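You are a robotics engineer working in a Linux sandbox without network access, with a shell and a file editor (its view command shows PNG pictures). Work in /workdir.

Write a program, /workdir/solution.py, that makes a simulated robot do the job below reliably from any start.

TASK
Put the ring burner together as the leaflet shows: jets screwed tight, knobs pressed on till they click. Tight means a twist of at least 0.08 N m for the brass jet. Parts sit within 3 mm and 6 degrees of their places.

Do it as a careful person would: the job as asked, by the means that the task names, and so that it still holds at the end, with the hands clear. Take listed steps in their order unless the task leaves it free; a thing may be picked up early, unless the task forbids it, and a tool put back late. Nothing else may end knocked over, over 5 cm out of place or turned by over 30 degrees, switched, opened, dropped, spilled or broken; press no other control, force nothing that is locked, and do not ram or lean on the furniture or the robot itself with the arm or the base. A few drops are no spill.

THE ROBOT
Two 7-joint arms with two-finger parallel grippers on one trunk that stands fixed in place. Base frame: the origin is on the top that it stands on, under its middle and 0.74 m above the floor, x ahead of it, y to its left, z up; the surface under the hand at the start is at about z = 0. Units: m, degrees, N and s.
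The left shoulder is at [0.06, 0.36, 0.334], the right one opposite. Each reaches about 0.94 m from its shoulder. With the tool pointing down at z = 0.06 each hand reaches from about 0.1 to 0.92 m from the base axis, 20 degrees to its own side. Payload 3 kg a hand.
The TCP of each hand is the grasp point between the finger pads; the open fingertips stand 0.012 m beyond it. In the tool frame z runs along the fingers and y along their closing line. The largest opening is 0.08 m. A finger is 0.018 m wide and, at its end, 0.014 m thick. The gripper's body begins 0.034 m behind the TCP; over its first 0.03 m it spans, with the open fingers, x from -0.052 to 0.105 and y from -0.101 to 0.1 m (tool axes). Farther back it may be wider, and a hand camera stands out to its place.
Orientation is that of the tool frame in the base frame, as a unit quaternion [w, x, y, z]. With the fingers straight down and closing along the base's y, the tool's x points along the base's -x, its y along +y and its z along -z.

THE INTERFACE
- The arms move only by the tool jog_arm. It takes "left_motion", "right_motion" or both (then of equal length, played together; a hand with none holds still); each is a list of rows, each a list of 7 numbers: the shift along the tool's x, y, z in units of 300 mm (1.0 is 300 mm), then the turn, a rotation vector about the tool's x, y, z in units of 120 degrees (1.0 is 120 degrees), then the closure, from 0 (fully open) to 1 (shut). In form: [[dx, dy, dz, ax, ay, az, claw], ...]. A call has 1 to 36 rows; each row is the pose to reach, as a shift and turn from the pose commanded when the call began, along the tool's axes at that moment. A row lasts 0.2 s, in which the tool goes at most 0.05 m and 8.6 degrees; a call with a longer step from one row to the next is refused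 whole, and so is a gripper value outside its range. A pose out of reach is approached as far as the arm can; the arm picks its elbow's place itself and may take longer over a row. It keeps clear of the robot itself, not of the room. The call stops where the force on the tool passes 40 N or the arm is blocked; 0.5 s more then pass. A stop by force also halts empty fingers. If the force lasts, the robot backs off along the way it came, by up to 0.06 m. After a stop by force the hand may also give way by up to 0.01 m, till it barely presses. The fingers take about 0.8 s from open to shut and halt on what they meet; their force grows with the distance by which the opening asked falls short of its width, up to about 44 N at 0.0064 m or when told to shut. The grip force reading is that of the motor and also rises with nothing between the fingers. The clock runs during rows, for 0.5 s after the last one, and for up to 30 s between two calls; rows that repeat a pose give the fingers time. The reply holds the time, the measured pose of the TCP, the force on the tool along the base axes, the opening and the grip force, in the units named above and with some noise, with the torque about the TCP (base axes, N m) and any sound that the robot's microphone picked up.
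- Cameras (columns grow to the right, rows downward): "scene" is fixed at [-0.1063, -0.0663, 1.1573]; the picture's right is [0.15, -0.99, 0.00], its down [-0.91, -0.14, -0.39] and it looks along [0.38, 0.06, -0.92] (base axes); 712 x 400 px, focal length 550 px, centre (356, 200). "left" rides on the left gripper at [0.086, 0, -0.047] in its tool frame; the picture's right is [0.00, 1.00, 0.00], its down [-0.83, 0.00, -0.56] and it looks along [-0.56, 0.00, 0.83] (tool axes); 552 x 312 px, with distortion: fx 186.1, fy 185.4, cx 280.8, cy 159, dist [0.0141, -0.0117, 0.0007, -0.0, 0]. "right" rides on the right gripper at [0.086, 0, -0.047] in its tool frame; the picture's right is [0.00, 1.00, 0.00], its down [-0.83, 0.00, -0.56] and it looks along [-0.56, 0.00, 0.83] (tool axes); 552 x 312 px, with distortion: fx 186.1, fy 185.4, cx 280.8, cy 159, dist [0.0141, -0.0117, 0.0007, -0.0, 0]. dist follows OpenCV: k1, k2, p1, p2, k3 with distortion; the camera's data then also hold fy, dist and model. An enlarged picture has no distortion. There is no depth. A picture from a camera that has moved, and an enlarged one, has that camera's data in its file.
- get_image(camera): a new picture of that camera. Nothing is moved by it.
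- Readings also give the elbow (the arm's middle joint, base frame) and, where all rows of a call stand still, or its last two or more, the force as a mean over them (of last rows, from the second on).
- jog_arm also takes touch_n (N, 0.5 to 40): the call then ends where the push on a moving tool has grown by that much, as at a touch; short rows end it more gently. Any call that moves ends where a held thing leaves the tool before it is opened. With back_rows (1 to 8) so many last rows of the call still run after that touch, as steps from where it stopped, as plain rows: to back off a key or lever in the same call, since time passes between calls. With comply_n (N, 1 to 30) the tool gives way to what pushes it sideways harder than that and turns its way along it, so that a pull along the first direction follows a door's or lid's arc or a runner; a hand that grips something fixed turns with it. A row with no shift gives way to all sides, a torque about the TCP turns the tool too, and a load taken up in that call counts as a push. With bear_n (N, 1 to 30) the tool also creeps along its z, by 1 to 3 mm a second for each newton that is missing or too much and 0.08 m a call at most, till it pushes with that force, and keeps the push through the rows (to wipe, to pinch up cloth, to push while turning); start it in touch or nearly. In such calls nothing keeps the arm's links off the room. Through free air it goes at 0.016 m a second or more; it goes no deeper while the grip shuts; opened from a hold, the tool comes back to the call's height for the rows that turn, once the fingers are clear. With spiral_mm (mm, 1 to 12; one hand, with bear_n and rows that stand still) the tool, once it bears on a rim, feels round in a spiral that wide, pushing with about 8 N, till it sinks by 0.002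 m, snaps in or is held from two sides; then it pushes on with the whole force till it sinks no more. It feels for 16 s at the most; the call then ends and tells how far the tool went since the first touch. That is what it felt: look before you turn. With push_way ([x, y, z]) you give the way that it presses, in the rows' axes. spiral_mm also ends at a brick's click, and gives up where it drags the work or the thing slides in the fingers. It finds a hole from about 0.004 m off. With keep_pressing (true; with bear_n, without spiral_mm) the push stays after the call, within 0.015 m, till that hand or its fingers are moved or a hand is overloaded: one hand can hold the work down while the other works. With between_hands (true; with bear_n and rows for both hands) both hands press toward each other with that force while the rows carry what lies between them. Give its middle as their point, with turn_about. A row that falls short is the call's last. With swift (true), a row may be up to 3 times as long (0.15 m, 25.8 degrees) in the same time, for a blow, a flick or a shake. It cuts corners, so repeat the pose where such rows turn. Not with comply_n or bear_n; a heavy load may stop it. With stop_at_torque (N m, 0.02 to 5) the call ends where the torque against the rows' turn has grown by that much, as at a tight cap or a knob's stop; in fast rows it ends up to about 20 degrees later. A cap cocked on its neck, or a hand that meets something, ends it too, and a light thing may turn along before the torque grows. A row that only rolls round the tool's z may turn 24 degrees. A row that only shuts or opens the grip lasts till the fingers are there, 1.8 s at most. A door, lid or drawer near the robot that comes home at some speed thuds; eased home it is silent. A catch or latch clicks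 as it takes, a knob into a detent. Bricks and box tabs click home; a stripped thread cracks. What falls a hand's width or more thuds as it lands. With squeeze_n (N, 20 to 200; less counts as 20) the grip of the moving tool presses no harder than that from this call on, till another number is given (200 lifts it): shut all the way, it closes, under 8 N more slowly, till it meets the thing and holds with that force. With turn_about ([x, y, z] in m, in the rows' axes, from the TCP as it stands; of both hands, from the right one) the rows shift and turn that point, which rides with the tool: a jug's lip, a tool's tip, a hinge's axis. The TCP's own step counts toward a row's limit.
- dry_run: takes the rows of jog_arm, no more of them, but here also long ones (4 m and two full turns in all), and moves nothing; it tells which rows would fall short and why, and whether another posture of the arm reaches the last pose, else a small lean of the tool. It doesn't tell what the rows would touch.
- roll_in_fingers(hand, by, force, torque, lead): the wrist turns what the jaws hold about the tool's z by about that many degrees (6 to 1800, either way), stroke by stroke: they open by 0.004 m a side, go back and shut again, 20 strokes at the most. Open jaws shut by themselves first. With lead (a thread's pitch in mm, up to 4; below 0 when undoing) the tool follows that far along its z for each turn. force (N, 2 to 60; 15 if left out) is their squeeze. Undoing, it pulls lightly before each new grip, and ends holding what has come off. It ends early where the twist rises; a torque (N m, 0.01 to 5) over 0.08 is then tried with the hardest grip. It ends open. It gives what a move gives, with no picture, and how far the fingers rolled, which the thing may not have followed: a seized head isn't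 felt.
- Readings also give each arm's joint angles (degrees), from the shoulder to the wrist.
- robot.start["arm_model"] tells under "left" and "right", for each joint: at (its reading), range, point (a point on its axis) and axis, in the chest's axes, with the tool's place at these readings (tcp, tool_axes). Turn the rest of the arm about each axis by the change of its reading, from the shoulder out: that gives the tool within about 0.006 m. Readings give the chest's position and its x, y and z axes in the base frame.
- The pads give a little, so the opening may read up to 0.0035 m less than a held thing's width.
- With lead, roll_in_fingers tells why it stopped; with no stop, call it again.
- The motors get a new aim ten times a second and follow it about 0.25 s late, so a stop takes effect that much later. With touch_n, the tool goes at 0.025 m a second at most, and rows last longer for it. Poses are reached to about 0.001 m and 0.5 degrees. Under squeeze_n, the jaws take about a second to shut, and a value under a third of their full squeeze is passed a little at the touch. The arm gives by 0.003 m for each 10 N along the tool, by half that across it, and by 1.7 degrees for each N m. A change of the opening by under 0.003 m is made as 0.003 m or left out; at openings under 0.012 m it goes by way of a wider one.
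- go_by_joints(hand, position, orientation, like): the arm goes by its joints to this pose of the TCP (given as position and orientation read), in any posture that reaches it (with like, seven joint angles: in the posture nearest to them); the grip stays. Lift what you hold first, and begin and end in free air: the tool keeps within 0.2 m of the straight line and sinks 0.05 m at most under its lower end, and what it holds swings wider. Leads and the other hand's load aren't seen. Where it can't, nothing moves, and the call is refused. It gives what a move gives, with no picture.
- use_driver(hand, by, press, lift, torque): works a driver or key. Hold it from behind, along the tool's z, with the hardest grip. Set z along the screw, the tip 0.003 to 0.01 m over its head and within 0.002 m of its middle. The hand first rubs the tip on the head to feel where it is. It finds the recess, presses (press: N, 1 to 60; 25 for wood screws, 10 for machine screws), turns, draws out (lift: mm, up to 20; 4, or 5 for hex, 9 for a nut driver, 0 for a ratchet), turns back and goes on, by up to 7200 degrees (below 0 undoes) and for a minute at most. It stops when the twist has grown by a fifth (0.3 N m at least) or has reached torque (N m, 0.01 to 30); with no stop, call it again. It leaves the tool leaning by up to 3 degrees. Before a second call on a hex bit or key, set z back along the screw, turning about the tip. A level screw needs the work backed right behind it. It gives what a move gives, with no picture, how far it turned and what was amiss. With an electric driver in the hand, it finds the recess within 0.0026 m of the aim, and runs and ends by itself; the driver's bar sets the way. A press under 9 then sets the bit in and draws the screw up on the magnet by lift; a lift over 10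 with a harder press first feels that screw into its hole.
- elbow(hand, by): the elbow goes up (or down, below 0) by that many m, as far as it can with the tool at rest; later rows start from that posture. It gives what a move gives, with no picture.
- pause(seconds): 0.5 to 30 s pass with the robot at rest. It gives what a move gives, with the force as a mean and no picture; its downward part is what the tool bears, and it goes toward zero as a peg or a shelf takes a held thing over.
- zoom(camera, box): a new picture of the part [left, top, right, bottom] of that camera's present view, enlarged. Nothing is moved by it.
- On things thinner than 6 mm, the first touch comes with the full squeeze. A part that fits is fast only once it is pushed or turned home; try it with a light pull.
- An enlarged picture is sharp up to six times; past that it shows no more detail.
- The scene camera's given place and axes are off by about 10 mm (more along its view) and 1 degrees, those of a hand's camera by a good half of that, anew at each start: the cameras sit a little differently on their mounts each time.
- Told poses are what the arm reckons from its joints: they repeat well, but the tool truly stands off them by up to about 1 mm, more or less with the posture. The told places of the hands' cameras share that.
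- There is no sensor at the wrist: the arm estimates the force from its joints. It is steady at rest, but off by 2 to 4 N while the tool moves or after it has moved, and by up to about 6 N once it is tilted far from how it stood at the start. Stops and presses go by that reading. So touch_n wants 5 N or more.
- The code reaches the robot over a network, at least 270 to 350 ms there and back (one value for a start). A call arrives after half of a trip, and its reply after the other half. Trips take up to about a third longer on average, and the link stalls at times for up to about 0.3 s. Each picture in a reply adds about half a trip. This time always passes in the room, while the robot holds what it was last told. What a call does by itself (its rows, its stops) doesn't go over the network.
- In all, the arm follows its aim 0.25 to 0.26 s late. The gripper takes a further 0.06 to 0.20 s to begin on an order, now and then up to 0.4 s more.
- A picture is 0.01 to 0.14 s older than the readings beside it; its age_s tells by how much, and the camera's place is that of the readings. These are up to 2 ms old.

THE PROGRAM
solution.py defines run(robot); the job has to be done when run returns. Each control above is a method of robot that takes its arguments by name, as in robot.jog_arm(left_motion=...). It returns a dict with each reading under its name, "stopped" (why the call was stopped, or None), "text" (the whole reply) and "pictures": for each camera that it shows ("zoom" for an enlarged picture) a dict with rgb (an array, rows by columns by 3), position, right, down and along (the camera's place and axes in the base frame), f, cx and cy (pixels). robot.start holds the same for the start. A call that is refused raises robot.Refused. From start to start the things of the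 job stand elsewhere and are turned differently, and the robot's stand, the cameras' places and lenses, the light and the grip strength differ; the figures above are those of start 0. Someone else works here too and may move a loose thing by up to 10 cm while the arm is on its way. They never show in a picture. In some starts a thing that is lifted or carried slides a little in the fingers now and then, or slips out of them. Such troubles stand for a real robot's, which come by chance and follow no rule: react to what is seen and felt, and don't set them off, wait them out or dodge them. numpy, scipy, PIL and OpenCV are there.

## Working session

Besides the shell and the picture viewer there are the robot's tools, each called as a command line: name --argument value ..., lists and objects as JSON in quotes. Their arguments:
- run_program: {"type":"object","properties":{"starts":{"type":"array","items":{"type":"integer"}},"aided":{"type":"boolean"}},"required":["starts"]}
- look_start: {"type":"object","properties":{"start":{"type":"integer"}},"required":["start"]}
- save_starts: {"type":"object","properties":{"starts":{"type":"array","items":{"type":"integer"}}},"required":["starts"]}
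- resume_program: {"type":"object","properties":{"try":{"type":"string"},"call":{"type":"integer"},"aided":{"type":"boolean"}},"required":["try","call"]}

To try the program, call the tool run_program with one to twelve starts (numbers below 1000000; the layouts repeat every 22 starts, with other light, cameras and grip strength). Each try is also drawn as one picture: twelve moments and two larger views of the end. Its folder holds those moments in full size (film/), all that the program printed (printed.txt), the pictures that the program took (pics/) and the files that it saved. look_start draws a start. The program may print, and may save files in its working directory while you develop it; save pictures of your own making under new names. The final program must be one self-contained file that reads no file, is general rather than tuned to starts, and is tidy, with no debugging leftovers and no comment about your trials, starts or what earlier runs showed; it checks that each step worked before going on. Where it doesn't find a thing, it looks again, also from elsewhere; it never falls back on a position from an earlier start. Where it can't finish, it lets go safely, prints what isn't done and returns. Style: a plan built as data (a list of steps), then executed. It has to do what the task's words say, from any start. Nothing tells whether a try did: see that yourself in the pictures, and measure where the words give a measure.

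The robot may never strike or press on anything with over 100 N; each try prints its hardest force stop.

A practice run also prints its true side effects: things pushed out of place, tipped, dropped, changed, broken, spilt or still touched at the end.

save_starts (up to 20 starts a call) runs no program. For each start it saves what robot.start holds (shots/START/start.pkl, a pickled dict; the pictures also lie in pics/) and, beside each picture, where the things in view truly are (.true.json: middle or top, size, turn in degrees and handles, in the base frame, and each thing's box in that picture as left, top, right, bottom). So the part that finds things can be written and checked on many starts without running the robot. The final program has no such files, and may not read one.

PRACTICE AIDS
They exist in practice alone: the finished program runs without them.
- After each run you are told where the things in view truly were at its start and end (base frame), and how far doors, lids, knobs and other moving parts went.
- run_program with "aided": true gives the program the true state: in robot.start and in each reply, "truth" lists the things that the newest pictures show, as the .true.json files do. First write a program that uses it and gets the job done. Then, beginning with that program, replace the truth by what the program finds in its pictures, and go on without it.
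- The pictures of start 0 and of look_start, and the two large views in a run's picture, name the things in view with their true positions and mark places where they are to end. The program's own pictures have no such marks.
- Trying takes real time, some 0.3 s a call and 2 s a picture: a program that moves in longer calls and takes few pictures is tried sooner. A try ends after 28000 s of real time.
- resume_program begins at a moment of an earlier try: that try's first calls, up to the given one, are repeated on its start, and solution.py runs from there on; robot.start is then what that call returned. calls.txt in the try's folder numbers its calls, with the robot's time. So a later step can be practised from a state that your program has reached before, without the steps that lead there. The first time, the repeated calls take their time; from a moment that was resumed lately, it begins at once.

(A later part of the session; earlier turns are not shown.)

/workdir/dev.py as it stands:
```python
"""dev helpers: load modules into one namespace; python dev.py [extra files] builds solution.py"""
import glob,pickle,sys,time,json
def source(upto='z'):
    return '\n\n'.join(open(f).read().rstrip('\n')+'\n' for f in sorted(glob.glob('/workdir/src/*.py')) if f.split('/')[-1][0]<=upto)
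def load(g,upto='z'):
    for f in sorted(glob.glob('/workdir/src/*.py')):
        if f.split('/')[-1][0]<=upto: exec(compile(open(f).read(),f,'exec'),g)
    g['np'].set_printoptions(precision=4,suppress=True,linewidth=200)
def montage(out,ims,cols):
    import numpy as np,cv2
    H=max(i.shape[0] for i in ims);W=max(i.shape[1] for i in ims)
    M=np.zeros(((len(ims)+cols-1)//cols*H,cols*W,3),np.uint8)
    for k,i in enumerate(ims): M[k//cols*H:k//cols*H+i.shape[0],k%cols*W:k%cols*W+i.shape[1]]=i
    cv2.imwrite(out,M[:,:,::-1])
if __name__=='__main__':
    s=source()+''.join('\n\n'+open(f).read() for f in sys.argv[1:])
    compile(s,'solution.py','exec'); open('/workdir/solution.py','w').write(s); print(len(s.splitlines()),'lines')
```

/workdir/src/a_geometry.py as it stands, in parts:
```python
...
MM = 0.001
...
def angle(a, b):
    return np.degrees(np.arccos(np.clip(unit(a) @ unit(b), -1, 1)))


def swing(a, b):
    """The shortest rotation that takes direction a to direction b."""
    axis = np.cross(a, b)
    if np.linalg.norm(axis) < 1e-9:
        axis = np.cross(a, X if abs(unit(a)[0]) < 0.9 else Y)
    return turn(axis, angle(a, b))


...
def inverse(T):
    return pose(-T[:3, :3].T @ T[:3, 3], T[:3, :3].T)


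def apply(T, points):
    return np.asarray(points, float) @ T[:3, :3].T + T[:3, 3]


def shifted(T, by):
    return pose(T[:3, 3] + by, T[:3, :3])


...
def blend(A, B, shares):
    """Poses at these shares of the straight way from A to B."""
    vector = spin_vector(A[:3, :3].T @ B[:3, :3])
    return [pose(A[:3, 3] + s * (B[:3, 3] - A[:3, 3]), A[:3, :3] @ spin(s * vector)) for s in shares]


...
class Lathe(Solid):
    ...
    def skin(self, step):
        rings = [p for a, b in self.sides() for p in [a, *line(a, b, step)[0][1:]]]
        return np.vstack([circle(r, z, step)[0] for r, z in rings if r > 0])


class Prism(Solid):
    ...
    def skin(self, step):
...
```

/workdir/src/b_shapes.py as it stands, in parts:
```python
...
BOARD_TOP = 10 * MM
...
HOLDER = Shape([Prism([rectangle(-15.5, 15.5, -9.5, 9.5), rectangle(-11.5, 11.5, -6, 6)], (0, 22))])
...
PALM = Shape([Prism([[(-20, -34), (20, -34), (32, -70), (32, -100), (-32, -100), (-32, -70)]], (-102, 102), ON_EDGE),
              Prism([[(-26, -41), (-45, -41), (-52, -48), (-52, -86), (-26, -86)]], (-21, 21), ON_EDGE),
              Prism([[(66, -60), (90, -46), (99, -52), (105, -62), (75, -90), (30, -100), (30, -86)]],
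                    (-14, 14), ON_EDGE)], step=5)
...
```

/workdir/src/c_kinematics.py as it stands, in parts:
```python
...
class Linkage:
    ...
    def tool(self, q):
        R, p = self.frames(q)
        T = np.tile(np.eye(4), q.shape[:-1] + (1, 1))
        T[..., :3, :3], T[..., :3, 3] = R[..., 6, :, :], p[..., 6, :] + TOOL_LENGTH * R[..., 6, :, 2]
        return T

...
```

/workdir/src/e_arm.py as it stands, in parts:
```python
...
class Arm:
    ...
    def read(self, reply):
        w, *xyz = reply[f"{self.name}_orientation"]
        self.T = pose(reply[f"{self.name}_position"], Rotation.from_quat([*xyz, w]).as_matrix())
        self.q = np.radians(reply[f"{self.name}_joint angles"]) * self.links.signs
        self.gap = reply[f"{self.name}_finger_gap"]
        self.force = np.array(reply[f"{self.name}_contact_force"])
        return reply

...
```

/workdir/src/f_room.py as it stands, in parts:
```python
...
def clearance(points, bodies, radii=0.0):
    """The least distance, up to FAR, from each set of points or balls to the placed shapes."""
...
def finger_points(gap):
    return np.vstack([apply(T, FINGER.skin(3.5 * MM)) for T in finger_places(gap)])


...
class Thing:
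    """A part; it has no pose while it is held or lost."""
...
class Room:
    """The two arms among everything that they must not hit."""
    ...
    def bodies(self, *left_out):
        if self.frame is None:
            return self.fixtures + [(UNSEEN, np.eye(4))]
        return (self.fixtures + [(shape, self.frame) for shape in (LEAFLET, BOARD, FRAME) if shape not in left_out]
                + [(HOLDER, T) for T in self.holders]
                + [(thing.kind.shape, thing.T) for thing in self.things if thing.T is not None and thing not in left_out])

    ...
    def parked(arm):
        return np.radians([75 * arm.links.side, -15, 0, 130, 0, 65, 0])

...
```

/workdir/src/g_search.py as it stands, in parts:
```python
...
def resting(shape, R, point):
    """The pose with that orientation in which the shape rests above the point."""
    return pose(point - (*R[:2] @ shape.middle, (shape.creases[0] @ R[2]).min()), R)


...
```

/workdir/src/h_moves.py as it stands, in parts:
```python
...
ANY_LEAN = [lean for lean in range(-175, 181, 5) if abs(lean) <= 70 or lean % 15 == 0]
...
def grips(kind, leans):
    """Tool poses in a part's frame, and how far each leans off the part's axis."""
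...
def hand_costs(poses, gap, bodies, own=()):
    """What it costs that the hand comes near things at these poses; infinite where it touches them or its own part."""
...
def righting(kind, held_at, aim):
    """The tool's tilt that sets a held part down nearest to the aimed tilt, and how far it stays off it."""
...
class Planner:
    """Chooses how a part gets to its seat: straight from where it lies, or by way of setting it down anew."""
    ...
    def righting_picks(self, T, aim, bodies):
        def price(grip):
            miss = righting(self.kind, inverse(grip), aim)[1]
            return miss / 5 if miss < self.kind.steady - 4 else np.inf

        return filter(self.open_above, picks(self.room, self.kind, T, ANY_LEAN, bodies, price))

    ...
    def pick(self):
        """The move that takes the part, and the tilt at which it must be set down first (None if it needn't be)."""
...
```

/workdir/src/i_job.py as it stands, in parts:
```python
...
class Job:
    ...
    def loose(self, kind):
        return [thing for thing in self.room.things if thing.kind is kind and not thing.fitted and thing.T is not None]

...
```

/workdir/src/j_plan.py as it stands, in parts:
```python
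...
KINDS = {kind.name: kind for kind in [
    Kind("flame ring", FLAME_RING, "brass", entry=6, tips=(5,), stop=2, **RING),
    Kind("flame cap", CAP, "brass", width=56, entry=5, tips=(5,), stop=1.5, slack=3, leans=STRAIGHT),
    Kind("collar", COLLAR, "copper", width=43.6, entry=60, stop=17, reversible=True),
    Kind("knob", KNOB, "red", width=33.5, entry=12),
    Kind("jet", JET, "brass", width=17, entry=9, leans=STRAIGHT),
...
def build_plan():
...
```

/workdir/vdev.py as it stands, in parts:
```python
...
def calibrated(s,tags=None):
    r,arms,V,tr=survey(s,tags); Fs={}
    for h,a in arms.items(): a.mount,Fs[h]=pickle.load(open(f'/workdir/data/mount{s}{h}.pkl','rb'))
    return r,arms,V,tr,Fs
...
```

```bash
cd /workdir; cat src/i_job.py
```

```text
# ---------------------------------------------------------------- doing the job

ATTEMPTS = 6
# Camera points for each arm, round by round, from which the whole table is looked over.
SURVEYS = [([(0.31, y, 0.38) for y in (0.48, 0.24, 0.0)], [(0.31, y, 0.38) for y in (-0.64, -0.42, -0.2)]),
           ([(0.42, y, 0.36) for y in (0.56, 0.34, 0.12)], [(0.42, y, 0.36) for y in (-0.54, -0.32, -0.1)]),
           ([(0.24, y, 0.36) for y in (0.6, 0.1, -0.14)], [(0.24, y, 0.36) for y in (-0.6, -0.1, 0.14)])]
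# Camera points in the frame's axes (mm) from which each camera is calibrated, and what they must take in.
CALIBRATION_EYES = [(-170, 0, 190), (-60, -130, 190), (-60, 130, 190), (60, 0, 210), (-60, 0, 230)]
CALIBRATION_SIGHTS = [(0, -85, 30), (0, 85, 30), (-155, -45, 40), (-155, 45, 40), (15, 0, 30)]


class Job:
    def __init__(self, robot, plan):
        self.room, self.plan = Room(robot), {step.name: step for step in plan}
        self.done = {}

    # ------------------------------------------------------------ looking

    def sweep(self, arm, eyes):
        views = []
        for eye in eyes:
            try:
                self.room.station(arm, np.array(eye), [(x, eye[1] + y, 0) for x in (0.09, 0.6) for y in (-0.2, 0.2)])
            except Setback as setback:
                print(f"A view is left out: {setback}.")
                continue
            views += [arm.look([(x + a, eye[1] + y + b, BOARD_TOP) for a in (-0.14, 0.14) for b in (-0.12, 0.12)], 0)
                      for x in (0.21, 0.47) for y in (-0.1, 0.1)]
        return views

    def calibrate_cameras(self):
        frames, sights = [], apply(self.room.frame, np.array(CALIBRATION_SIGHTS) * MM)
        for arm in self.room.arms[::-1]:
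            views = []
            for eye in CALIBRATION_EYES:
                self.room.station(arm, apply(self.room.frame, np.array(eye) * MM), sights)
                views.append(arm.look(sights, 0))
            frames.append(calibrate(arm, views, self.room.frame))
        self.room.frame = blend(*frames, [0.5])[0]

    def explain_known(self, views, *left_out):
        room = self.room
        for view in views:
            for shape, T in room.fixtures[1:] + [(LEAFLET, room.frame)] + view.hand:
                view.explain(shape, T, list(view.colours))
            for shape, colours in (BOARD, []), (FRAME, ["black"]), (FITTINGS, ["brass"]):
                view.explain(shape, room.frame, colours)
        for thing in room.things:
            if thing.T is not None and thing not in left_out:
                explain(views, thing.kind, thing.T)

    def take_stock(self):
        """Looks over the table until the frame and all parts that aren't fitted yet are found."""
        room, views = self.room, []
        missing = Counter(step.kind for step in self.plan.values() if step.name not in self.done)
        for round_ in SURVEYS:
            fresh = [view for arm, eyes in zip(room.arms, round_) for view in self.sweep(arm, eyes)]
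            if room.frame is None:
                room.frame = find_frame(fresh)
                if room.frame is None:
                    continue
                self.calibrate_cameras()
            if not views:
                room.things = list(self.done.values())
            self.explain_known(fresh)
            views += fresh
            for kind in filter(missing.get, KINDS.values()):
                for T in search(kind, missing[kind], views, TABLE, room.bodies()):
                    room.things.append(Thing(kind, T))
                    missing[kind] -= 1
                    if kind.shape is SUPPORT and T[2, 2] > 0.95 and all(apart(T, H)[0] > CELL for H in room.holders):
                        room.holders.append(resting(HOLDER, swing(T[:3, 2], Z) @ T[:3, :3], np.r_[T[:2, 3], BOARD_TOP]))
            if not any(missing.values()):
                return

    def spot(self, arm, thing):
        """Finds a loose part afresh from close by."""
        shape, middle = thing.kind.shape, apply(thing.T, thing.kind.shape.middle)
        for border, reach in (12 * MM, 1), (90 * MM, 5):
            view = arm.look(apply(thing.T, shape.creases[0]), border)
            self.explain_known([view], thing)
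            found = search(thing.kind, 1, [view], middle[:2] + CELL * square(reach), self.room.bodies(thing))
            if found:
                thing.T = found[0]
                return reach == 1
        thing.T = None
        raise Setback(f"the {thing.kind.name} is not where it was")

    def measure_held(self, arm):
        """Finds how the held part sits in the fingers."""
        kind, expected = arm.held.kind, arm.T @ arm.held_at
        view = arm.look(apply(expected, kind.shape.creases[0]), 12 * MM)
        prior = certainty((3, 0.4, 2), (1.5, 5, 0.5 if len(kind.turns) == 1 else 3), arm.T[:3, :3])
        fits = [fit(kind.shape, expected, [view], prior, reaches=reaches)[0]
                for reaches in ((2, 1.2, 0.7, 0.4), (8, 5, 3, 2, 1.2, 0.7, 0.4))]
        share, T = max(((agreement(kind.shape, T, [view])[0], T) for T in fits), key=lambda pair: pair[0])
        if share < 0.15:
            raise Setback(f"the {kind.name} can't be made out in the fingers")
        arm.held_at = inverse(arm.T) @ T

    def measure_seat(self, arm, step):
        """Finds the step's seat from close by."""
        room, seat = self.room, self.room.frame @ step.seat
        views = [arm.look(apply(seat, step.kind.shape.creases[0]), border * MM) for border in (15, 90)]
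        load = [(arm.held.kind.shape, arm.T @ arm.held_at)] if arm.held else []
        frame = fit(FRAME, room.frame, views, certainty(1, 0.15), room.bodies(FRAME) + load)[0]
        shifts = []
        for name in step.mates:
            mate, due = self.done[name], frame @ self.plan[name].seat
            T = fit(mate.kind.shape, pose(due[:3, 3], mate.T[:3, :3]), views, certainty((1, 1, 0.3), 0.2),
                    room.bodies(mate) + load)[0]
            shifts.append(T[:3, 3] - due[:3, 3])
        return shifted(pose((frame @ step.seat)[:3, 3], seat[:3, :3]), np.mean(shifts, axis=0) if shifts else 0)

    # ------------------------------------------------------------ handling

    def pick(self, step):
        """Takes the handiest part for the step; gives the arm, the planner and the tilt to set the part down at."""
        room, options, failure = self.room, [], None
        if any(thing.T is None for thing in room.things) or not self.loose(step.kind):
            self.take_stock()
        for thing in self.loose(step.kind):
            planner = Planner(room, thing, room.frame @ step.seat)
            try:
                options.append((*planner.pick(), planner))
            except Setback as setback:
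                failure = setback
        if not options:
            room.things = list(self.done.values()) + [Thing(thing.kind, None if thing.kind is step.kind else thing.T)
                                                      for thing in room.things if not thing.fitted]
            raise failure or Setback(f"no {step.kind.name} was found")
        move, aim, planner = min(options, key=lambda option: option[0].cost)
        for _ in range(5):
            arm = move.arm
            room.travel(arm, move.q, move.gap)
            sharp = self.spot(arm, planner.thing)
            move, aim = planner.pick()
            if sharp and self.close_to(arm, move):
                self.grasp(move, planner.thing)
                return arm, planner, aim
        raise Setback(f"the {step.kind.name} is not seen the same way twice")

    def loose(self, kind):
        return [thing for thing in self.room.things if thing.kind is kind and not thing.fitted and thing.T is not None]

    @staticmethod
    def close_to(arm, move):
        distance, degrees = apart(arm.T, move.hover)
        return move.arm is arm and distance < 15 * MM and degrees < 12

    def grasp(self, move, thing):
        arm, width = move.arm, thing.kind.width * MM
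        if abs(arm.gap - move.gap) > 2 * MM:
            arm.set_gap(move.gap)
        arm.glide(move.hover)
        arrived = arm.creep(move.final)
        if arrived:
            arm.trim(move.final)
            arm.set_gap(0)
        if not arrived or not width - 5 * MM < arm.gap < width + 2.5 * MM:
            arm.set_gap(move.gap)
            arm.glide(move.hover, 10 * MM)
            raise Setback(f"the fingers did not get round the {thing.kind.name}")
        arm.held, arm.held_at, thing.T = thing, inverse(arm.T) @ thing.T, None
        arm.glide(shifted(arm.T, 30 * MM * Z), 10 * MM)

    def let_go(self, arm, gap):
        """Opens the fingers and draws the hand back."""
        thing, arm.held = arm.held, None
        thing.T = arm.T @ arm.held_at
        arm.set_gap(gap)
        clear = shifted(arm.T, -22 * MM * arm.T[:3, 2])
        arm.glide(clear, 8 * MM)
        arm.glide(shifted(clear, max(40, thing.kind.entry - thing.kind.stop + 10) * MM * Z), 15 * MM)

    def set_down(self, arm, planner, aim):
        """Puts the held part down on a free spot and looks how it has come to rest."""
        room, thing = self.room, arm.held
        self.measure_held(arm)
        spots = free_spots(room, thing.kind.shape, arm.T[:3, 3], room.bodies())
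        move = planner.put_down(arm, arm.held_at, aim, spots, room.bodies())
        if move is None:
            raise Setback(f"there is no place to set the {thing.kind.name} down")
        room.travel(arm, move.q)
        planned = move.final @ arm.held_at
        self.measure_held(arm)
        floor = apply(planned, thing.kind.shape.skin())[:, 2].min()
        lowest = apply(move.final @ arm.held_at, thing.kind.shape.skin())[:, 2].min()
        arm.creep(shifted(move.final, (floor - lowest + 3 * MM) * Z))
        arm.creep(shifted(move.final, (floor - lowest - 0.3 * MM) * Z), MM)
        self.let_go(arm, move.gap)
        self.spot(arm, thing)

    def bring(self, arm, step):
        """Carries the held part to just over its seat; gives the move that seats it."""
        room, seat = self.room, self.room.frame @ step.seat
        for attempt in range(4):
            options = seatings(room, arm, step.kind, arm.held_at, room.frame @ step.seat, room.bodies())
            if not options:
                raise Setback(f"the {step.kind.name} can't be seated in this grip")
            if attempt and self.close_to(arm, options[0]):
                final = shifted(options[0].final, seat[:3, 3] - (room.frame @ step.seat)[:3, 3])
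                above = shifted(final, (step.kind.entry + 3) * MM * Z)
                arm.glide(shifted(final, options[0].hover[:3, 3] - options[0].final[:3, 3]))
                arm.glide(above, 8 * MM)
                arm.trim(above)
                return options[0]._replace(final=final)
            room.travel(arm, options[0].q)
            self.measure_held(arm)
            seat = self.measure_seat(arm, step)
        raise Setback(f"the {step.kind.name} does not keep still in the fingers")

    # ------------------------------------------------------------ fastening

    @staticmethod
    def short_of(arm, move):
        return (arm.T[2, 3] - move.final[2, 3]) / MM

    def lower(self, arm, step, move, depth):
        """Lowers the held part until it rests at most so many mm over its seat, feeling for the way in if need be."""
        arm.bear(-Z, 10, 1.2 + (step.kind.entry + 3) / 16)
        if self.short_of(arm, move) > depth:
            arm.bear(-Z, 10, 1, spiral_mm=3)
        if self.short_of(arm, move) > depth:
            raise Setback(f"the {step.name} stays {self.short_of(arm, move):.0f} mm over its seat")

    def set_in(self, arm, step, move):
        self.lower(arm, step, move, step.kind.stop + 2)
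        self.let_go(arm, move.gap)

    def slip_over(self, arm, step, move):
        end = shifted(move.final, step.kind.stop * MM * Z)
        arm.creep(shifted(move.final, (step.kind.entry - 12) * MM * Z), 2 * MM)
        if self.short_of(arm, move) > step.kind.entry - 10 or not arm.creep(end):
            self.lower(arm, step, move, step.kind.stop + 8)
        self.let_go(arm, move.gap)

    def screw(self, arm, step, move):
        self.lower(arm, step, move, 6.8)
        thing, tight = arm.held, False
        thing.T, arm.held = self.room.frame @ step.seat, None
        for _ in range(3):
            if not tight:
                reply = arm.call("roll_in_fingers", hand=arm.name, by=1800, force=15, torque=0.12, lead=1.0)
                tight = "rose to the torque" in reply["text"]
        arm.held = thing
        self.let_go(arm, max(arm.gap, move.gap))
        if not tight:
            raise Setback(f"the {step.name} did not come tight")

    def press(self, arm, step, move):
        self.lower(arm, step, move, step.kind.entry - 2)
        clicked = any("click" in arm.bear(-Z, force, 2)["text"] for force in (20, 30))
        self.let_go(arm, move.gap)
        if not clicked:
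            raise Setback(f"the {step.name} did not click")

    def check(self, arm, step, thing):
        """Looks whether the part sits on its seat."""
        shape, seat = step.kind.shape, self.measure_seat(arm, step)
        view = arm.look(apply(seat, shape.creases[0]), 15 * MM)
        bodies = self.room.bodies(thing)
        R = swing(thing.T[:3, 2], seat[:3, 2]) @ thing.T[:3, :3]
        fits = [fit(shape, pose(seat[:3, 3] + height * MM * Z, R), [view], certainty((0.7, 0.7, 3), 3), bodies)[0]
                for height in np.arange(0, step.kind.entry + 4, 5)]
        share, T = max(((agreement(shape, T, [view], bodies)[0], T) for T in fits), key=lambda pair: pair[0])
        thing.T = T if share > 0.2 else None
        if share <= 0.2 or np.linalg.norm(T[:3, 3] - seat[:3, 3]) > 2.5 * MM or angle(T[:3, 2], Z) > 4.5:
            raise Setback(f"the {step.name} does not sit right")
        thing.fitted, self.done[step.name] = True, thing

    def fit_part(self, step):
        for _ in range(4):
            arm, planner, aim = self.pick(step)
            if aim is None:
                step.fasten(self, arm, step, self.bring(arm, step))
                return self.check(arm, step, planner.thing)
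            self.set_down(arm, planner, aim)
        raise Setback(f"the {step.kind.name} can't be got into a grip that seats it")

    def carry_out(self, step):
        for attempt in range(ATTEMPTS):
            try:
                self.empty_hands()
                self.fit_part(step)
                return print(f"The {step.name} is in place.")
            except Setback as setback:
                print(f"The {step.name} needs another go: {setback}.")
        raise Setback(f"the {step.name} could not be fitted")

    def empty_hands(self):
        for arm in self.room.arms:
            if arm.held:
                step = next(step for step in self.plan.values() if step.kind is arm.held.kind and step.name not in self.done)
                self.room.rise(arm)
                self.set_down(arm, Planner(self.room, arm.held, self.room.frame @ step.seat), UPRIGHT)

    def withdraw(self):
        try:
            self.empty_hands()
            for arm in self.room.arms:
                self.room.rise(arm)
        except Setback as setback:
            print(f"The hands could not withdraw: {setback}.")
```

```bash
cd /workdir; cat tmp/t10.py; cat vdev.py; cat fake.py; ls data; cat exp6.py
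```

```text
exec(open('/workdir/vdev.py').read())
NAMES={'mixing tube':'tube','copper air collar':'collar','burner ring':'burner ring','centre burner cup':'cup','brass flame ring':'flame ring','brass flame cap':'flame cap','pan support':'pan support','brass jet':'jet'}
for s in map(int,sys.argv[1:]):
    r,arms,V,tr,Fs=calibrated(s,['survey']); job=Job(r,build_plan()); room=job.room; room.arms=list(arms.values()); room.frame=blend(*Fs.values(),[.5])[0]
    t=time.time(); job.sweep=lambda arm,eyes:[v for v in V if v.arm is arm] if eyes in SURVEYS[0] else []
    SURVEYS[1:]=[]; job.take_stock(); res={}; out=[]
    for th in room.things:
        kind=th.kind; T=th.T; res.setdefault(kind.name,[]).append(T)
        tt=[x for x in tr if NAMES.get(x['name'])==kind.name]; m=apply(T,kind.shape.middle); b=min(tt,key=lambda x:np.linalg.norm(m-x['centre']),default=None); a=angle(T[:3,2],Z)
        if b and np.linalg.norm(m-b['centre'])<0.03:
            if np.linalg.norm(m-b['centre'])>0.004 or abs(a-b['tilt'])>7: out.append(f"{kind.name} {np.linalg.norm(m-b['centre'])*1000:.1f}mm t{a:.0f}/{b['tilt']}")
        elif kind.name not in('jet','knob') or a>100 or (kind.name=='jet' and 3<a<80): out.append(f"{kind.name} ?{m.round(3)} t{a:.0f}")
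    print(s,len(room.things),f'{time.time()-t:.0f}s',' | '.join(out),flush=True)
    pickle.dump(res,open(f'data/found{s}.pkl','wb'))
import sys; sys.path.insert(0,'/workdir')
import dev,pickle,time,types; dev.load(globals())
class Rb:
    class Refused(Exception): pass
def mkview(p,arms):
    p=dict(p); p['rgb']=cv2.imdecode(p['rgb'],1) if p['rgb'].ndim<3 else p['rgb']; a=arms[p['hand']]; a.T,a.q,a.gap=p['T'],p['q'],p['gap']
    v=View(p,a); v.rgb=p['rgb']; v.tag=p['tag']; v.p=p; return v
def survey(s,tags=None):
    d=pickle.load(open(f'/workdir/data/survey{s}.pkl','rb')); r=Rb(); r.start=d['start']; arms={h:Arm(r,h) for h in('left','right')}
    return r,arms,[mkview(p,arms) for p in d['log'] if tags is None or p['tag'] in tags],d['truth']
def bright(im,sc=1):
    im=(255*np.clip(im/np.percentile(im,99.5),0,1)**0.75).astype(np.uint8)
    return cv2.resize(im,None,fx=sc,fy=sc,interpolation=cv2.INTER_CUBIC) if sc!=1 else im
def overlay(v,items,sc=2,bodies=()):
    im=bright(v.rgb,sc).copy()
    for sh,T,*c in items:
        p,t=sh.edges(apply(inverse(T),v.eye)); P=apply(T,p); P=P[v.sees(P,bodies)]; u=(v.project(P)+0.5)*sc-0.5
        for a in np.round(u).astype(int): im[a[1]:a[1]+1+(sc>2),a[0]:a[0]+1+(sc>2)]=c[0] if c else (0,255,0)
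    return im
def crop(v,sh,T,size=300,extra=(),bodies=()):
    m=apply(T,sh.middle); c=v.project(m); r=sh.radius*v.scale(m)*1.25
    sc=int(max(1,min(6,round(size/2/r)))); im=overlay(v,[(sh,T),*extra],sc,bodies); c=(np.clip(c,0,v.size)*sc).astype(int)+size; im=cv2.copyMakeBorder(im,size,size,size,size,cv2.BORDER_CONSTANT)
    return im[c[1]-size//2:c[1]+size//2,c[0]-size//2:c[0]+size//2].copy()
def fy(tr): return [t for t in tr if t['name']=='burner frame'][0]['centre'][1]
def vec(T): return np.r_[T[:3,3]*1000,np.degrees(spin_vector(T[:3,:3]))].round(2)
def tune(make,par,free,obs,reaches=(1.5,1.0,0.7,0.5,0.4),sig=1.0):
    """obs: list of dict(views,T,prior,expected,bodies). refines named dims (mm) of make(**par)"""
    par=dict(par)
    def alledges(sh,eye):
        f=[(apply(s.at,p),t@s.at[:3,:3].T) for s in sh.solids+sh.bores for p,t in [s.creases(0.2*MM)]]
        return joined(f)
    for reach in reaches:
        sh=make(**par); alts=[]
        for k in free:
            q=dict(par); q[k]+=0.05; alts.append(make(**q))
        base=alledges(sh,None); tb=cKDTree(np.c_[base[0],base[1]*2e-3])
        fine=[alledges(a,None) for a in alts]; trees=[cKDTree(np.c_[p,t*2e-3]) for p,t in fine]
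        n=len(free); A=np.eye(n)/sig**2; B=np.zeros(n); rs=[]
        for o in obs:
            T,_=fit(sh,o['T'],o['views'],o['prior'],o.get('bodies',()),o.get('expected'),reaches=(reach,)); o['T']=T
            H=np.zeros((6+n,6+n)); g=np.zeros(6+n); H[:6,:6]=o['prior']
            if o.get('expected') is not None: g[:6]=-o['prior']@offset(sh,T,o['expected'])
            for v in o['views']:
                P,Tn=v.outline(sh,T,o.get('bodies',()))
                if len(P)<13: continue
                i,e,w,sl=v.matches(sh,T,(P,Tn),reach*MM); J=np.zeros((len(i),6+n)); J[:,:3]=sl; J[:,3:6]=np.cross((P[i]-sh.middle)@T[:3,:3].T,sl)
                eye=apply(inverse(T),v.eye); F=np.c_[P,Tn*2e-3]; oncrease=tb.query(F)[0]<0.25*MM
                for k,a in enumerate(alts):
                    j=trees[k].query(F)[1]; D=fine[k][0][j]-P; tt=fine[k][1][j]
                    if not oncrease.all():
                        c=[(apply(s.at,p),t@s.at[:3,:3].T) for s in a.solids for p,t in s.contours(apply(s.back,eye),sh.step)]
                        if c:
                            cp,ct=joined(c); j=cKDTree(cp).query(P[~oncrease])[1]; D[~oncrease]=cp[j]-P[~oncrease]; tt[~oncrease]=ct[j]
                    D-=tt*np.sum(D*tt,1)[:,None]; D[np.linalg.norm(D,axis=1)>0.12*MM]=0
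                    J[:,6+k]=np.sum((D[i]@T[:3,:3].T)*sl,1)/0.05
                H+=J.T@(J*w[:,None]); g+=J.T@(w*e); rs.append((np.sum(w*e**2),w.sum()))
            K=H[6:,:6]@np.linalg.inv(H[:6,:6]); A+=H[6:,6:]-K@H[:6,6:]; B+=g[6:]-K@g[:6]
        x=np.linalg.solve(A,B)*1.3
        for k,d in zip(free,x): par[k]=round(float(par[k]+d),2)
        rs=np.sum(rs,0); print(reach,'rms',round(np.sqrt(rs[0]/rs[1]),3),'w',round(rs[1]),' '.join(f'{k}={par[k]}' for k in free),flush=True)
    return par

def calibrated(s,tags=None):
    r,arms,V,tr=survey(s,tags); Fs={}
    for h,a in arms.items(): a.mount,Fs[h]=pickle.load(open(f'/workdir/data/mount{s}{h}.pkl','rb'))
    return r,arms,V,tr,Fs
def closeups():
    r,arms,V,tr,Fs=calibrated(0,['none']); out={}
    for run in ('006','009'):
        for p in pickle.load(open(f'/workdir/runs/{run}_start0/log.pkl','rb')):
            if p['f']<200: continue
            p=dict(p,T=np.eye(4),q=Room.parked(arms[p['hand']])); out.setdefault(p['tag'],[]).append(mkview(p,arms))
    return out,Fs
"""kinematic stand-in for the robot (dev only)"""
import pickle,numpy as np
class Fake:
    class Refused(Exception): pass
    def __init__(s,g,start):
        s.g=g; s.start=pickle.load(open(f'/workdir/shots/{start}/start.pkl','rb')); s.r=dict(s.start); s.calls=[]
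        import json; s.start['truth']=json.load(open(f'/workdir/shots/{start}/pics/000_scene.true.json'))['things']
        s.L={h:g['Linkage'](s.start['arm_model'][h],s.start['chest position']) for h in('left','right')}
    def q(s,h): return np.radians(s.r[h+'_joint angles'])*s.L[h].signs
    def put(s,h,q):
        T=s.L[h].tool(q); x=s.g['Rotation'].from_matrix(T[:3,:3]).as_quat()
        s.r.update({h+'_position':T[:3,3],h+'_orientation':[x[3],*x[:3]],h+'_joint angles':np.degrees(q*s.L[h].signs)}); return dict(s.r)
    def go_by_joints(s,hand,position,orientation,like): s.calls.append('J'); return s.put(hand,np.radians(like)*s.L[hand].signs)
    def jog_arm(s,**k):
        s.calls.append('G'); h='left' if 'left_motion' in k else 'right'; q=s.q(h); T=s.L[h].tool(q); g=s.g
        for r in np.array(k[h+'_motion'],float):
            n=s.L[h].trace(q,[T@g['pose'](r[:3]*.3,g['spin'](np.radians(r[3:6]*120)))])
            if n is None: break
            q=n[-1]; s.r[h+'_finger_gap']=(1-r[6])*0.08
        return s.put(h,q)
    def dry_run(s,**k): return {'text':'every row is in reach'}
    def zoom(s,camera,box): return {'pictures':{'zoom':s.start['pictures'][camera]}}
found0.pkl
found1.pkl
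found10.pkl
found11.pkl
found12.pkl
found13.pkl
found14.pkl
found15.pkl
found16.pkl
found17.pkl
found18.pkl
found19.pkl
found2.pkl
found20.pkl
found21.pkl
found3.pkl
found4.pkl
found5.pkl
found6.pkl
found7.pkl
found8.pkl
found9.pkl
mount0left.pkl
mount0right.pkl
mount10left.pkl
mount10right.pkl
mount11left.pkl
mount11right.pkl
mount12left.pkl
mount12right.pkl
mount13left.pkl
mount13right.pkl
mount14left.pkl
mount14right.pkl
mount15left.pkl
mount15right.pkl
mount16left.pkl
mount16right.pkl
mount17left.pkl
mount17right.pkl
mount18left.pkl
mount18right.pkl
mount19left.pkl
mount19right.pkl
mount1left.pkl
mount1right.pkl
mount20left.pkl
mount20right.pkl
mount21left.pkl
mount21right.pkl
mount2left.pkl
mount2right.pkl
mount3left.pkl
mount3right.pkl
mount4left.pkl
mount4right.pkl
mount5left.pkl
mount5right.pkl
mount6left.pkl
mount6right.pkl
mount7left.pkl
mount7right.pkl
mount8left.pkl
mount8right.pkl
mount9left.pkl
mount9right.pkl
survey0.pkl
survey1.pkl
survey10.pkl
survey11.pkl
survey12.pkl
survey13.pkl
survey14.pkl
survey15.pkl
survey16.pkl
survey17.pkl
survey18.pkl
survey19.pkl
survey2.pkl
survey20.pkl
survey21.pkl
survey3.pkl
survey4.pkl
survey5.pkl
survey6.pkl
survey7.pkl
survey8.pkl
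survey9.pkl
import pickle, time
LOG=[]
def keep(v,arm,tag):
    p=dict(v.picture); p['rgb']=cv2.imencode('.png',p['rgb'])[1]; p.update(tag=tag,hand=arm.name,T=arm.T,q=arm.q,gap=arm.gap,oq=ROOM.other(arm).q); LOG.append(p)
def run(robot):
    global ROOM
    t0=time.time(); ROOM=room=Room(robot)
    truth={}
    z=robot.zoom
    def zoom(**k):
        r=z(**k)
        for t in r.get('truth') or []:
            if isinstance(t,dict): truth[(t['name'],tuple(t['centre']))]=t
        return r
    robot.zoom=zoom
    for t in robot.start['truth']: truth[(t['name'],tuple(t['centre']))]=t
    fy=[t for t in truth.values() if t['name']=='burner frame'][0]['centre'][1]
    F=pose((0.38,fy,0.01))
    for arm,ys in zip(room.arms,[(0.48,0.24,0.0),(-0.64,-0.42,-0.2)]):
        for y in ys:
            try: room.station(arm,np.array([0.31,y,0.38]),np.array([(x,y+d,0) for x in(0.09,0.6) for d in(-0.2,0.2)]))
            except Setback as e: print('SETBACK',y,e); continue
            for x in(0.21,0.47):
                for d in(-0.1,0.1):
                    keep(arm.look([(x+a,y+d+b,0.01) for a in(-0.14,0.14) for b in(-0.12,0.12)]),arm,'survey')
        room.leaflet=[(LEAFLET,pose((0.52,fy,0)))]
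        pts=apply(F,np.array([(0,-85,30),(0,85,30),(-155,-45,40),(-155,45,40),(15,0,30)])*MM)
        for e in [(-170,0,190),(-60,-130,190),(-60,130,190),(60,0,210),(-60,0,230)]:
            try: room.station(arm,apply(F,np.array(e)*MM),pts)
            except Setback as ex: print('SETBACK',e,ex); continue
            keep(arm.look(pts),arm,'calib')
        keep(arm.look(apply(arm.T,[(0,-.05,0),(0,.05,0)]),0.02),arm,'fingers')
    pickle.dump(dict(log=LOG,truth=list(truth.values()),start={k:v for k,v in robot.start.items() if k!='pictures'}),open('log.pkl','wb'))
    print('real',time.time()-t0,t0)
```

View /workdir/start0/pics/000_scene.png

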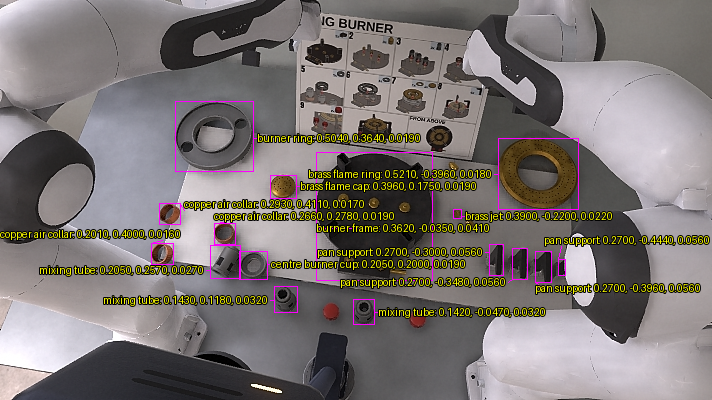

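```bash
cd /workdir; cat > tmp/t16.py <<'E'
exec(open('/workdir/vdev.py').read())
def world(s):
    r,arms,V,tr,Fs=calibrated(s,['none']); job=Job(r,build_plan()); room=job.room; room.arms=list(arms.values()); room.frame=blend(*Fs.values(),[.5])[0]
    for a in room.arms: a.q=Room.parked(a); a.T=a.links.tool(a.q)
    for name,Ts in pickle.load(open(f'data/found{s}.pkl','rb')).items():
        for T in Ts:
            room.things.append(Thing(KINDS[name],T))
            if name=='pan support': room.holders.append(resting(HOLDER, swing(T[:3, 2], Z) @ T[:3, :3], np.r_[T[:2, 3], BOARD_TOP]))
    return job,room
if __name__=='__main__':
  for s in map(int,sys.argv[1:]):
    job,room=world(s); print('==',s,len(room.things))
    for step in job.plan.values():
        t=time.time(); opts=[]
        for th in job.loose(step.kind):
            try: opts.append((*Planner(room,th,room.frame@step.seat).pick(),th))
            except Setback as e: print('   no way',th.T[:3,3].round(3),round(angle(th.T[:3,2],Z)))
        if not opts: print(step.name,'FAIL'); th=job.loose(step.kind)[0]
        else:
            m,aim,th=min(opts,key=lambda o:o[0].cost)
            print(f'{step.name:14s} {m.arm.name:5s} aim {aim} cost {m.cost:.1f} at {th.T[:3,3].round(3)} tilt {angle(th.T[:3,2],Z):.0f} tooltilt {angle(m.final[:3,2],-Z):.0f} gap {m.gap*1000:.0f} {time.time()-t:.1f}s',flush=True)
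        th.T=room.frame@step.seat; th.fitted=True
E
timeout 550 python tmp/t16.py 0
```

```text
== 0 19
middle jet     left  aim None cost 3.7 at [ 0.39  -0.22   0.009] tilt 0 tooltilt 0 gap 27 7.5s
right jet      left  aim 90 cost 108.9 at [ 0.374 -0.246  0.016] tilt 82 tooltilt 7 gap 27 6.9s
left jet       left  aim 90 cost 114.8 at [ 0.499 -0.211  0.018] tilt 87 tooltilt 33 gap 27 4.3s
   no way [0.175 0.266 0.028] 90
middle tube    right aim None cost 3.6 at [ 0.143  0.118 -0.   ] tilt 0 tooltilt 0 gap 46 2.1s
   no way [0.175 0.266 0.028] 90
right tube     right aim None cost 8.9 at [ 0.142 -0.047 -0.   ] tilt 0 tooltilt 0 gap 46 1.5s
   no way [0.175 0.266 0.028] 90
left tube FAIL
middle collar  right aim None cost 5.1 at [0.266 0.278 0.01 ] tilt 0 tooltilt 0 gap 54 7.5s
right collar   right aim None cost 6.4 at [0.292 0.412 0.01 ] tilt 0 tooltilt 15 gap 54 4.9s
left collar    left  aim None cost 20.9 at [0.202 0.397 0.008] tilt 23 tooltilt 49 gap 54 4.2s
cup            right aim None cost 3.6 at [0.205 0.201 0.01 ] tilt 0 tooltilt 0 gap 66 0.6s
burner ring    left  aim 90 cost 104.6 at [0.503 0.365 0.009] tilt 1 tooltilt 36 gap 55 53.8s
flame ring     right aim None cost 3.3 at [ 0.522 -0.397  0.009] tilt 0 tooltilt 0 gap 55 0.9s
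flame cap      right aim 0 cost 12.4 at [0.396 0.176 0.011] tilt 0 tooltilt 0 gap 66 10.1s
pan support 1  left  aim None cost 5.2 at [ 0.29  -0.302  0.008] tilt 1 tooltilt 1 gap 20 0.9s
pan support 2  left  aim None cost 6.7 at [ 0.29  -0.349  0.008] tilt 0 tooltilt 15 gap 20 0.9s
pan support 3  right aim None cost 7.7 at [ 0.292 -0.396  0.01 ] tilt 1 tooltilt 29 gap 20 0.6s
pan support 4  right aim None cost 10.9 at [ 0.29  -0.446  0.01 ] tilt 1 tooltilt 15 gap 20 0.2s
right knob     left  aim None cost 6.2 at [ 0.146 -0.159 -0.   ] tilt 0 tooltilt 0 gap 44 2.9s
left knob      right aim 0 cost 16.4 at [ 0.134  0.02  -0.   ] tilt 0 tooltilt 20 gap 44 12.5s/workdir/src/d_vision.py:197: RuntimeWarning: invalid value encountered in scalar divide
  return shifted(T, shifts[scores.argmax()]), scores.max() / np.sqrt(count)
```

```bash
cd /workdir; cat > tmp/t17.py <<'E'
exec(open('/workdir/tmp/t16.py').read().split("if __name__")[0])
job,room=world(0); kind=KINDS['jet']; step=job.plan['middle jet']
for th in job.loose(kind)[0:]:
    if th.T[2,2]>0.9: continue
    print(vec(th.T),th.T[:3,2])
    P=Planner(room,th,room.frame@step.seat); bodies=room.bodies(th)
    held,lean=grips(kind,ANY_LEAN); finals=th.T@held
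    ok=(finals[:,2,2]<-0.5)&(np.abs(finals[:,2,1])<0.15)
    for f in finals[ok]:
        tilt=np.degrees(np.arcsin(f[2,0])); r=righting(kind,inverse(inverse(th.T)@f),0)
        if r[1]<30: print(f'tilt {tilt:.0f}',f[:3,3].round(4),r,[hand_costs(shifted(f,l*MM*Z)[None],0.027,bodies,[(kind.shape,th.T)])[0].round(1) for l in(0,1.5,3,4.5)])
    ms=list(P.righting_picks(th.T,0,bodies)); print(len(ms))
E
timeout 550 python tmp/t17.py; cat tmp/o1 tmp/o2
```

```text
[ 374.44 -246.05   16.16   93.36   38.11 -106.86] [-0.7078 -0.6935  0.1343]
tilt 22 [ 0.3638 -0.2565  0.0234] (np.float64(-35.0), np.float64(25.0000000001201)) [np.float64(inf), np.float64(inf), np.float64(inf), np.float64(inf)]
tilt 27 [ 0.3634 -0.2569  0.0232] (np.float64(-35.0), np.float64(20.000000000125087)) [np.float64(inf), np.float64(inf), np.float64(inf), np.float64(inf)]
tilt 32 [ 0.3631 -0.2571  0.0229] (np.float64(-35.0), np.float64(15.000000000130157)) [np.float64(inf), np.float64(inf), np.float64(inf), np.float64(inf)]
tilt 37 [ 0.3629 -0.2573  0.0226] (np.float64(-32.5), np.float64(12.500000000135136)) [np.float64(inf), np.float64(inf), np.float64(inf), np.float64(inf)]
tilt 42 [ 0.3628 -0.2575  0.0223] (np.float64(-32.5), np.float64(7.500000000140222)) [np.float64(inf), np.float64(inf), np.float64(inf), np.float64(inf)]
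tilt 47 [ 0.3627 -0.2575  0.0218] (np.float64(-32.5), np.float64(2.500000000145639)) [np.float64(inf), np.float64(inf), np.float64(inf), np.float64(inf)]
tilt 52 [ 0.3628 -0.2575  0.0214] (np.float64(-30.0), np.float64(2.091309789151873e-06)) [np.float64(inf), np.float64(inf), np.float64(inf), np.float64(inf)]
tilt 57 [ 0.3629 -0.2574  0.0209] (np.float64(-25.0), np.float64(1.9090959104164224e-06)) [np.float64(inf), np.float64(inf), np.float64(inf), np.float64(inf)]
tilt -57 [ 0.3629 -0.2574  0.0209] (np.float64(25.0), np.float64(1.7075472925031877e-06)) [np.float64(inf), np.float64(inf), np.float64(inf), np.float64(inf)]
tilt -52 [ 0.3628 -0.2575  0.0214] (np.float64(30.0), np.float64(1.7075472925031877e-06)) [np.float64(inf), np.float64(inf), np.float64(inf), np.float64(inf)]
tilt -47 [ 0.3627 -0.2575  0.0218] (np.float64(35.0), np.float64(1.9090959104164224e-06)) [np.float64(inf), np.float64(inf), np.float64(inf), np.float64(inf)]
tilt -42 [ 0.3628 -0.2575  0.0223] (np.float64(40.0), np.float64(1.9090959104164224e-06)) [np.float64(inf), np.float64(inf), np.float64(inf), np.float64(inf)]
tilt -37 [ 0.3629 -0.2573  0.0226] (np.float64(45.0), np.float64(1.9090959104164224e-06)) [np.float64(inf), np.float64(inf), np.float64(inf), np.float64(inf)]
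tilt -32 [ 0.3631 -0.2571  0.0229] (np.float64(50.0), np.float64(1.4787793334710982e-06)) [np.float64(inf), np.float64(inf), np.float64(inf), np.float64(inf)]
tilt -27 [ 0.3634 -0.2569  0.0232] (np.float64(50.0), np.float64(4.99999999976527)) [np.float64(inf), np.float64(inf), np.float64(inf), np.float64(inf)]
tilt -22 [ 0.3638 -0.2565  0.0234] (np.float64(52.5), np.float64(7.49999999976019)) [np.float64(inf), np.float64(inf), np.float64(inf), np.float64(inf)]
tilt -17 [ 0.3642 -0.2561  0.0236] (np.float64(52.5), np.float64(12.499999999755126)) [np.float64(inf), np.float64(inf), np.float64(inf), np.float64(inf)]
tilt -12 [ 0.3647 -0.2556  0.0237] (np.float64(52.5), np.float64(17.499999999750067)) [np.float64(inf), np.float64(inf), np.float64(inf), np.float64(inf)]
tilt -7 [ 0.3652 -0.2551  0.0238] (np.float64(52.5), np.float64(22.499999999745082)) [np.float64(inf), np.float64(inf), np.float64(inf), np.float64(inf)]
0
[ 498.82 -210.63   17.54  -36.16   81.87   37.85] [0.6728 0.7384 0.0457]
tilt 27 [ 0.5093 -0.1991  0.0234] (np.float64(-35.0), np.float64(25.000000000120057)) [np.float64(inf), np.float64(inf), np.float64(inf), np.float64(inf)]
tilt 32 [ 0.5096 -0.1988  0.0232] (np.float64(-35.0), np.float64(20.00000000012505)) [np.float64(inf), np.float64(inf), np.float64(inf), np.float64(inf)]
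tilt 37 [ 0.5099 -0.1985  0.0229] (np.float64(-35.0), np.float64(15.000000000130058)) [np.float64(inf), np.float64(inf), np.float64(inf), np.float64(inf)]
tilt 42 [ 0.51   -0.1983  0.0225] (np.float64(-32.5), np.float64(12.500000000135076)) [np.float64(inf), np.float64(inf), np.float64(inf), np.float64(inf)]
tilt 47 [ 0.5101 -0.1982  0.0222] (np.float64(-32.5), np.float64(7.500000000140173)) [np.float64(inf), np.float64(inf), np.float64(inf), np.float64(inf)]
tilt 52 [ 0.5101 -0.1982  0.0218] (np.float64(-32.5), np.float64(2.500000000145494)) [np.float64(inf), np.float64(inf), np.float64(inf), np.float64(inf)]
tilt 57 [ 0.5101 -0.1983  0.0213] (np.float64(-30.0), np.float64(8.537736462515939e-07)) [np.float64(inf), np.float64(inf), np.float64(inf), np.float64(inf)]
tilt -57 [ 0.5101 -0.1983  0.0213] (np.float64(30.0), np.float64(8.537736462515939e-07)) [np.float64(inf), np.float64(inf), np.float64(inf), np.float64(inf)]
tilt -52 [ 0.5101 -0.1982  0.0218] (np.float64(35.0), np.float64(1.4787793334710982e-06)) [np.float64(inf), np.float64(inf), np.float64(inf), np.float64(inf)]
tilt -47 [ 0.5101 -0.1982  0.0222] (np.float64(40.0), np.float64(1.4787793334710982e-06)) [np.float64(inf), np.float64(inf), np.float64(inf), np.float64(inf)]
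tilt -42 [ 0.51   -0.1983  0.0225] (np.float64(45.0), np.float64(1.2074182697257333e-06)) [np.float64(inf), np.float64(inf), np.float64(inf), np.float64(inf)]
tilt -37 [ 0.5099 -0.1985  0.0229] (np.float64(50.0), np.float64(0.0)) [np.float64(inf), np.float64(inf), np.float64(inf), np.float64(inf)]
tilt -32 [ 0.5096 -0.1988  0.0232] (np.float64(50.0), np.float64(4.999999999765124)) [np.float64(inf), np.float64(inf), np.float64(inf), np.float64(inf)]
tilt -27 [ 0.5093 -0.1991  0.0234] (np.float64(52.5), np.float64(7.499999999760044)) [np.float64(inf), np.float64(inf), np.float64(inf), np.float64(inf)]
tilt -22 [ 0.5089 -0.1996  0.0237] (np.float64(52.5), np.float64(12.499999999755008)) [np.float64(inf), np.float64(inf), np.float64(inf), np.float64(inf)]
tilt -17 [ 0.5084 -0.2001  0.0238] (np.float64(52.5), np.float64(17.499999999750024)) [np.float64(inf), np.float64(inf), np.float64(inf), np.float64(inf)]
tilt -12 [ 0.5079 -0.2006  0.024 ] (np.float64(52.5), np.float64(22.499999999745015)) [np.float64(inf), np.float64(inf), np.float64(inf), np.float64(inf)]
0
0 19 159s collar 2.2mm t0/25
1 19 161s 
2 19 168s pan support 5.2mm t5/0
11 19 151s 
12 19 162s 
13 19 139s 
```

```bash
cd /workdir; cat > tmp/t17.py <<'E'
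exec(open('/workdir/tmp/t16.py').read().split("if __name__")[0])
job,room=world(0); kind=KINDS['tube']; step=job.plan['middle tube']
names={id(v):k for k,v in globals().items() if isinstance(v,Shape)}
for th in job.loose(kind)[0:]:
    if th.T[2,2]>0.9: continue
    print(vec(th.T),th.T[:3,2])
    P=Planner(room,th,room.frame@step.seat); bodies=room.bodies(th)
    held,lean=grips(kind,ANY_LEAN); finals=th.T@held
    ok=(finals[:,2,2]<-0.5)&(np.abs(finals[:,2,1])<0.15)
    for f in finals[ok][::2]:
        tilt=np.degrees(np.arcsin(f[2,0])); r=righting(kind,inverse(inverse(th.T)@f),0)
        w=[]
        for nm,pts in (('f',finger_points(0.041)),('p',PALM.skin(10*MM))):
            d=[(clearance(apply(f,pts),[b]),names[id(b[0])]) for b in bodies+[(kind.shape,th.T)][:nm=='p']]; w.append(f'{nm} {min(d)[0]*1000:.1f} {min(d)[1]}')
        print(f'tilt {tilt:.0f}',f[:3,3].round(4),np.round(r),w)
E
timeout 550 python tmp/t17.py; python - <<'E'
import pickle
for t in pickle.load(open('/workdir/data/survey0.pkl','rb'))['truth']: print(t)
E
```

```text
[175.33 265.66  27.92  13.43  89.4  -13.4 ] [ 0.9558 -0.2939 -0.0023]
tilt -60 [0.2083 0.2555 0.0308] [-38. 113.] ['f -1.8 CUP', 'p -6.8 FOOT']
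tilt -30 [0.2115 0.2545 0.033 ] [-42.  78.] ['f -1.8 CUP', 'p 2.4 FOOT']
tilt 0 [0.2126 0.2542 0.0338] [-50.  40.] ['f -2.0 CUP', 'p 22.3 TUBE']
tilt 20 [0.216  0.2531 0.0335] [-50.  20.] ['f -1.8 CUP', 'p 19.1 TUBE']
tilt 30 [0.2172 0.2528 0.033 ] [-50.  10.] ['f -1.8 CUP', 'p 18.0 TUBE']
tilt 40 [0.218  0.2525 0.0324] [-48.   3.] ['f -2.0 CUP', 'p 9.2 COLLAR']
tilt 50 [0.2183 0.2524 0.0317] [-40.   0.] ['f -1.8 CUP', 'p 4.2 COLLAR']
tilt -55 [0.2183 0.2524 0.0313] [35.  0.] ['f -1.8 CUP', 'p -23.7 BOARD']
tilt -45 [0.2182 0.2525 0.0321] [45.  0.] ['f -1.8 CUP', 'p -10.4 BOARD']
tilt -35 [0.2176 0.2527 0.0327] [55.  0.] ['f -1.8 CUP', 'p 8.3 BOARD']
tilt -25 [0.2167 0.253  0.0333] [55. 10.] ['f -1.8 CUP', 'p 18.0 TUBE']
tilt -15 [0.2153 0.2534 0.0336] [55. 20.] ['f -1.8 CUP', 'p 19.9 TUBE']
tilt 15 [0.2123 0.2543 0.0336] [55. 50.] ['f -1.8 CUP', 'p 13.9 TUBE']
tilt 45 [0.2101 0.255  0.0321] [55. 80.] ['f -2.0 CUP', 'p -1.4 TUBE']
{'name': 'burner frame', 'centre': [0.362, -0.035, 0.041], 'size': [0.256, 0.293, 0.062], 'yaw': -90.0, 'tilt': 0, 'foot_top_z': [0.01, 0.072]}
{'name': 'mixing tube', 'centre': [0.205, 0.257, 0.027], 'size': [0.044, 0.042, 0.063], 'yaw': -107.0, 'tilt': 90, 'foot_top_z': [0.0, 0.055]}
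{'name': 'copper air collar', 'centre': [0.201, 0.4, 0.016], 'size': [0.044, 0.044, 0.018], 'yaw': 0.0, 'tilt': 22, 'foot_top_z': [-0.003, 0.036]}
{'name': 'mixing tube', 'centre': [0.143, 0.118, 0.032], 'size': [0.044, 0.042, 0.063], 'yaw': 144.0, 'tilt': 0, 'foot_top_z': [0.0, 0.063]}
{'name': 'copper air collar', 'centre': [0.266, 0.278, 0.019], 'size': [0.044, 0.044, 0.018], 'yaw': -71.0, 'tilt': 0, 'foot_top_z': [0.01, 0.028]}
{'name': 'mixing tube', 'centre': [0.142, -0.047, 0.032], 'size': [0.044, 0.042, 0.063], 'yaw': -132.0, 'tilt': 0, 'foot_top_z': [0.0, 0.063]}
{'name': 'copper air collar', 'centre': [0.293, 0.411, 0.017], 'size': [0.044, 0.044, 0.018], 'yaw': 157.0, 'tilt': 25, 'foot_top_z': [-0.003, 0.038]}
{'name': 'burner ring', 'centre': [0.504, 0.364, 0.019], 'size': [0.18, 0.18, 0.018], 'yaw': -53.0, 'tilt': 0, 'foot_top_z': [0.01, 0.028]}
{'name': 'centre burner cup', 'centre': [0.205, 0.2, 0.019], 'size': [0.056, 0.055, 0.018], 'yaw': 161.0, 'tilt': 0, 'foot_top_z': [0.01, 0.028]}
{'name': 'brass flame ring', 'centre': [0.521, -0.396, 0.018], 'size': [0.18, 0.18, 0.016], 'yaw': -88.0, 'tilt': 0, 'foot_top_z': [0.01, 0.026]}
{'name': 'brass flame cap', 'centre': [0.396, 0.175, 0.019], 'size': [0.056, 0.056, 0.018], 'yaw': 54.0, 'tilt': 0, 'foot_top_z': [0.01, 0.028]}
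{'name': 'pan support', 'centre': [0.27, -0.3, 0.056], 'size': [0.063, 0.01, 0.092], 'yaw': 0.0, 'tilt': 0, 'foot_top_z': [0.01, 0.102]}
{'name': 'pan support', 'centre': [0.27, -0.348, 0.056], 'size': [0.063, 0.01, 0.092], 'yaw': 0.0, 'tilt': 0, 'foot_top_z': [0.01, 0.102]}
{'name': 'pan support', 'centre': [0.27, -0.396, 0.056], 'size': [0.063, 0.01, 0.092], 'yaw': 0.0, 'tilt': 0, 'foot_top_z': [0.01, 0.102]}
{'name': 'pan support', 'centre': [0.27, -0.444, 0.056], 'size': [0.063, 0.01, 0.092], 'yaw': 0.0, 'tilt': 0, 'foot_top_z': [0.01, 0.102]}
{'name': 'brass jet', 'centre': [0.39, -0.22, 0.022], 'size': [0.017, 0.017, 0.024], 'yaw': -90.0, 'tilt': 0, 'foot_top_z': [0.01, 0.034]}
```

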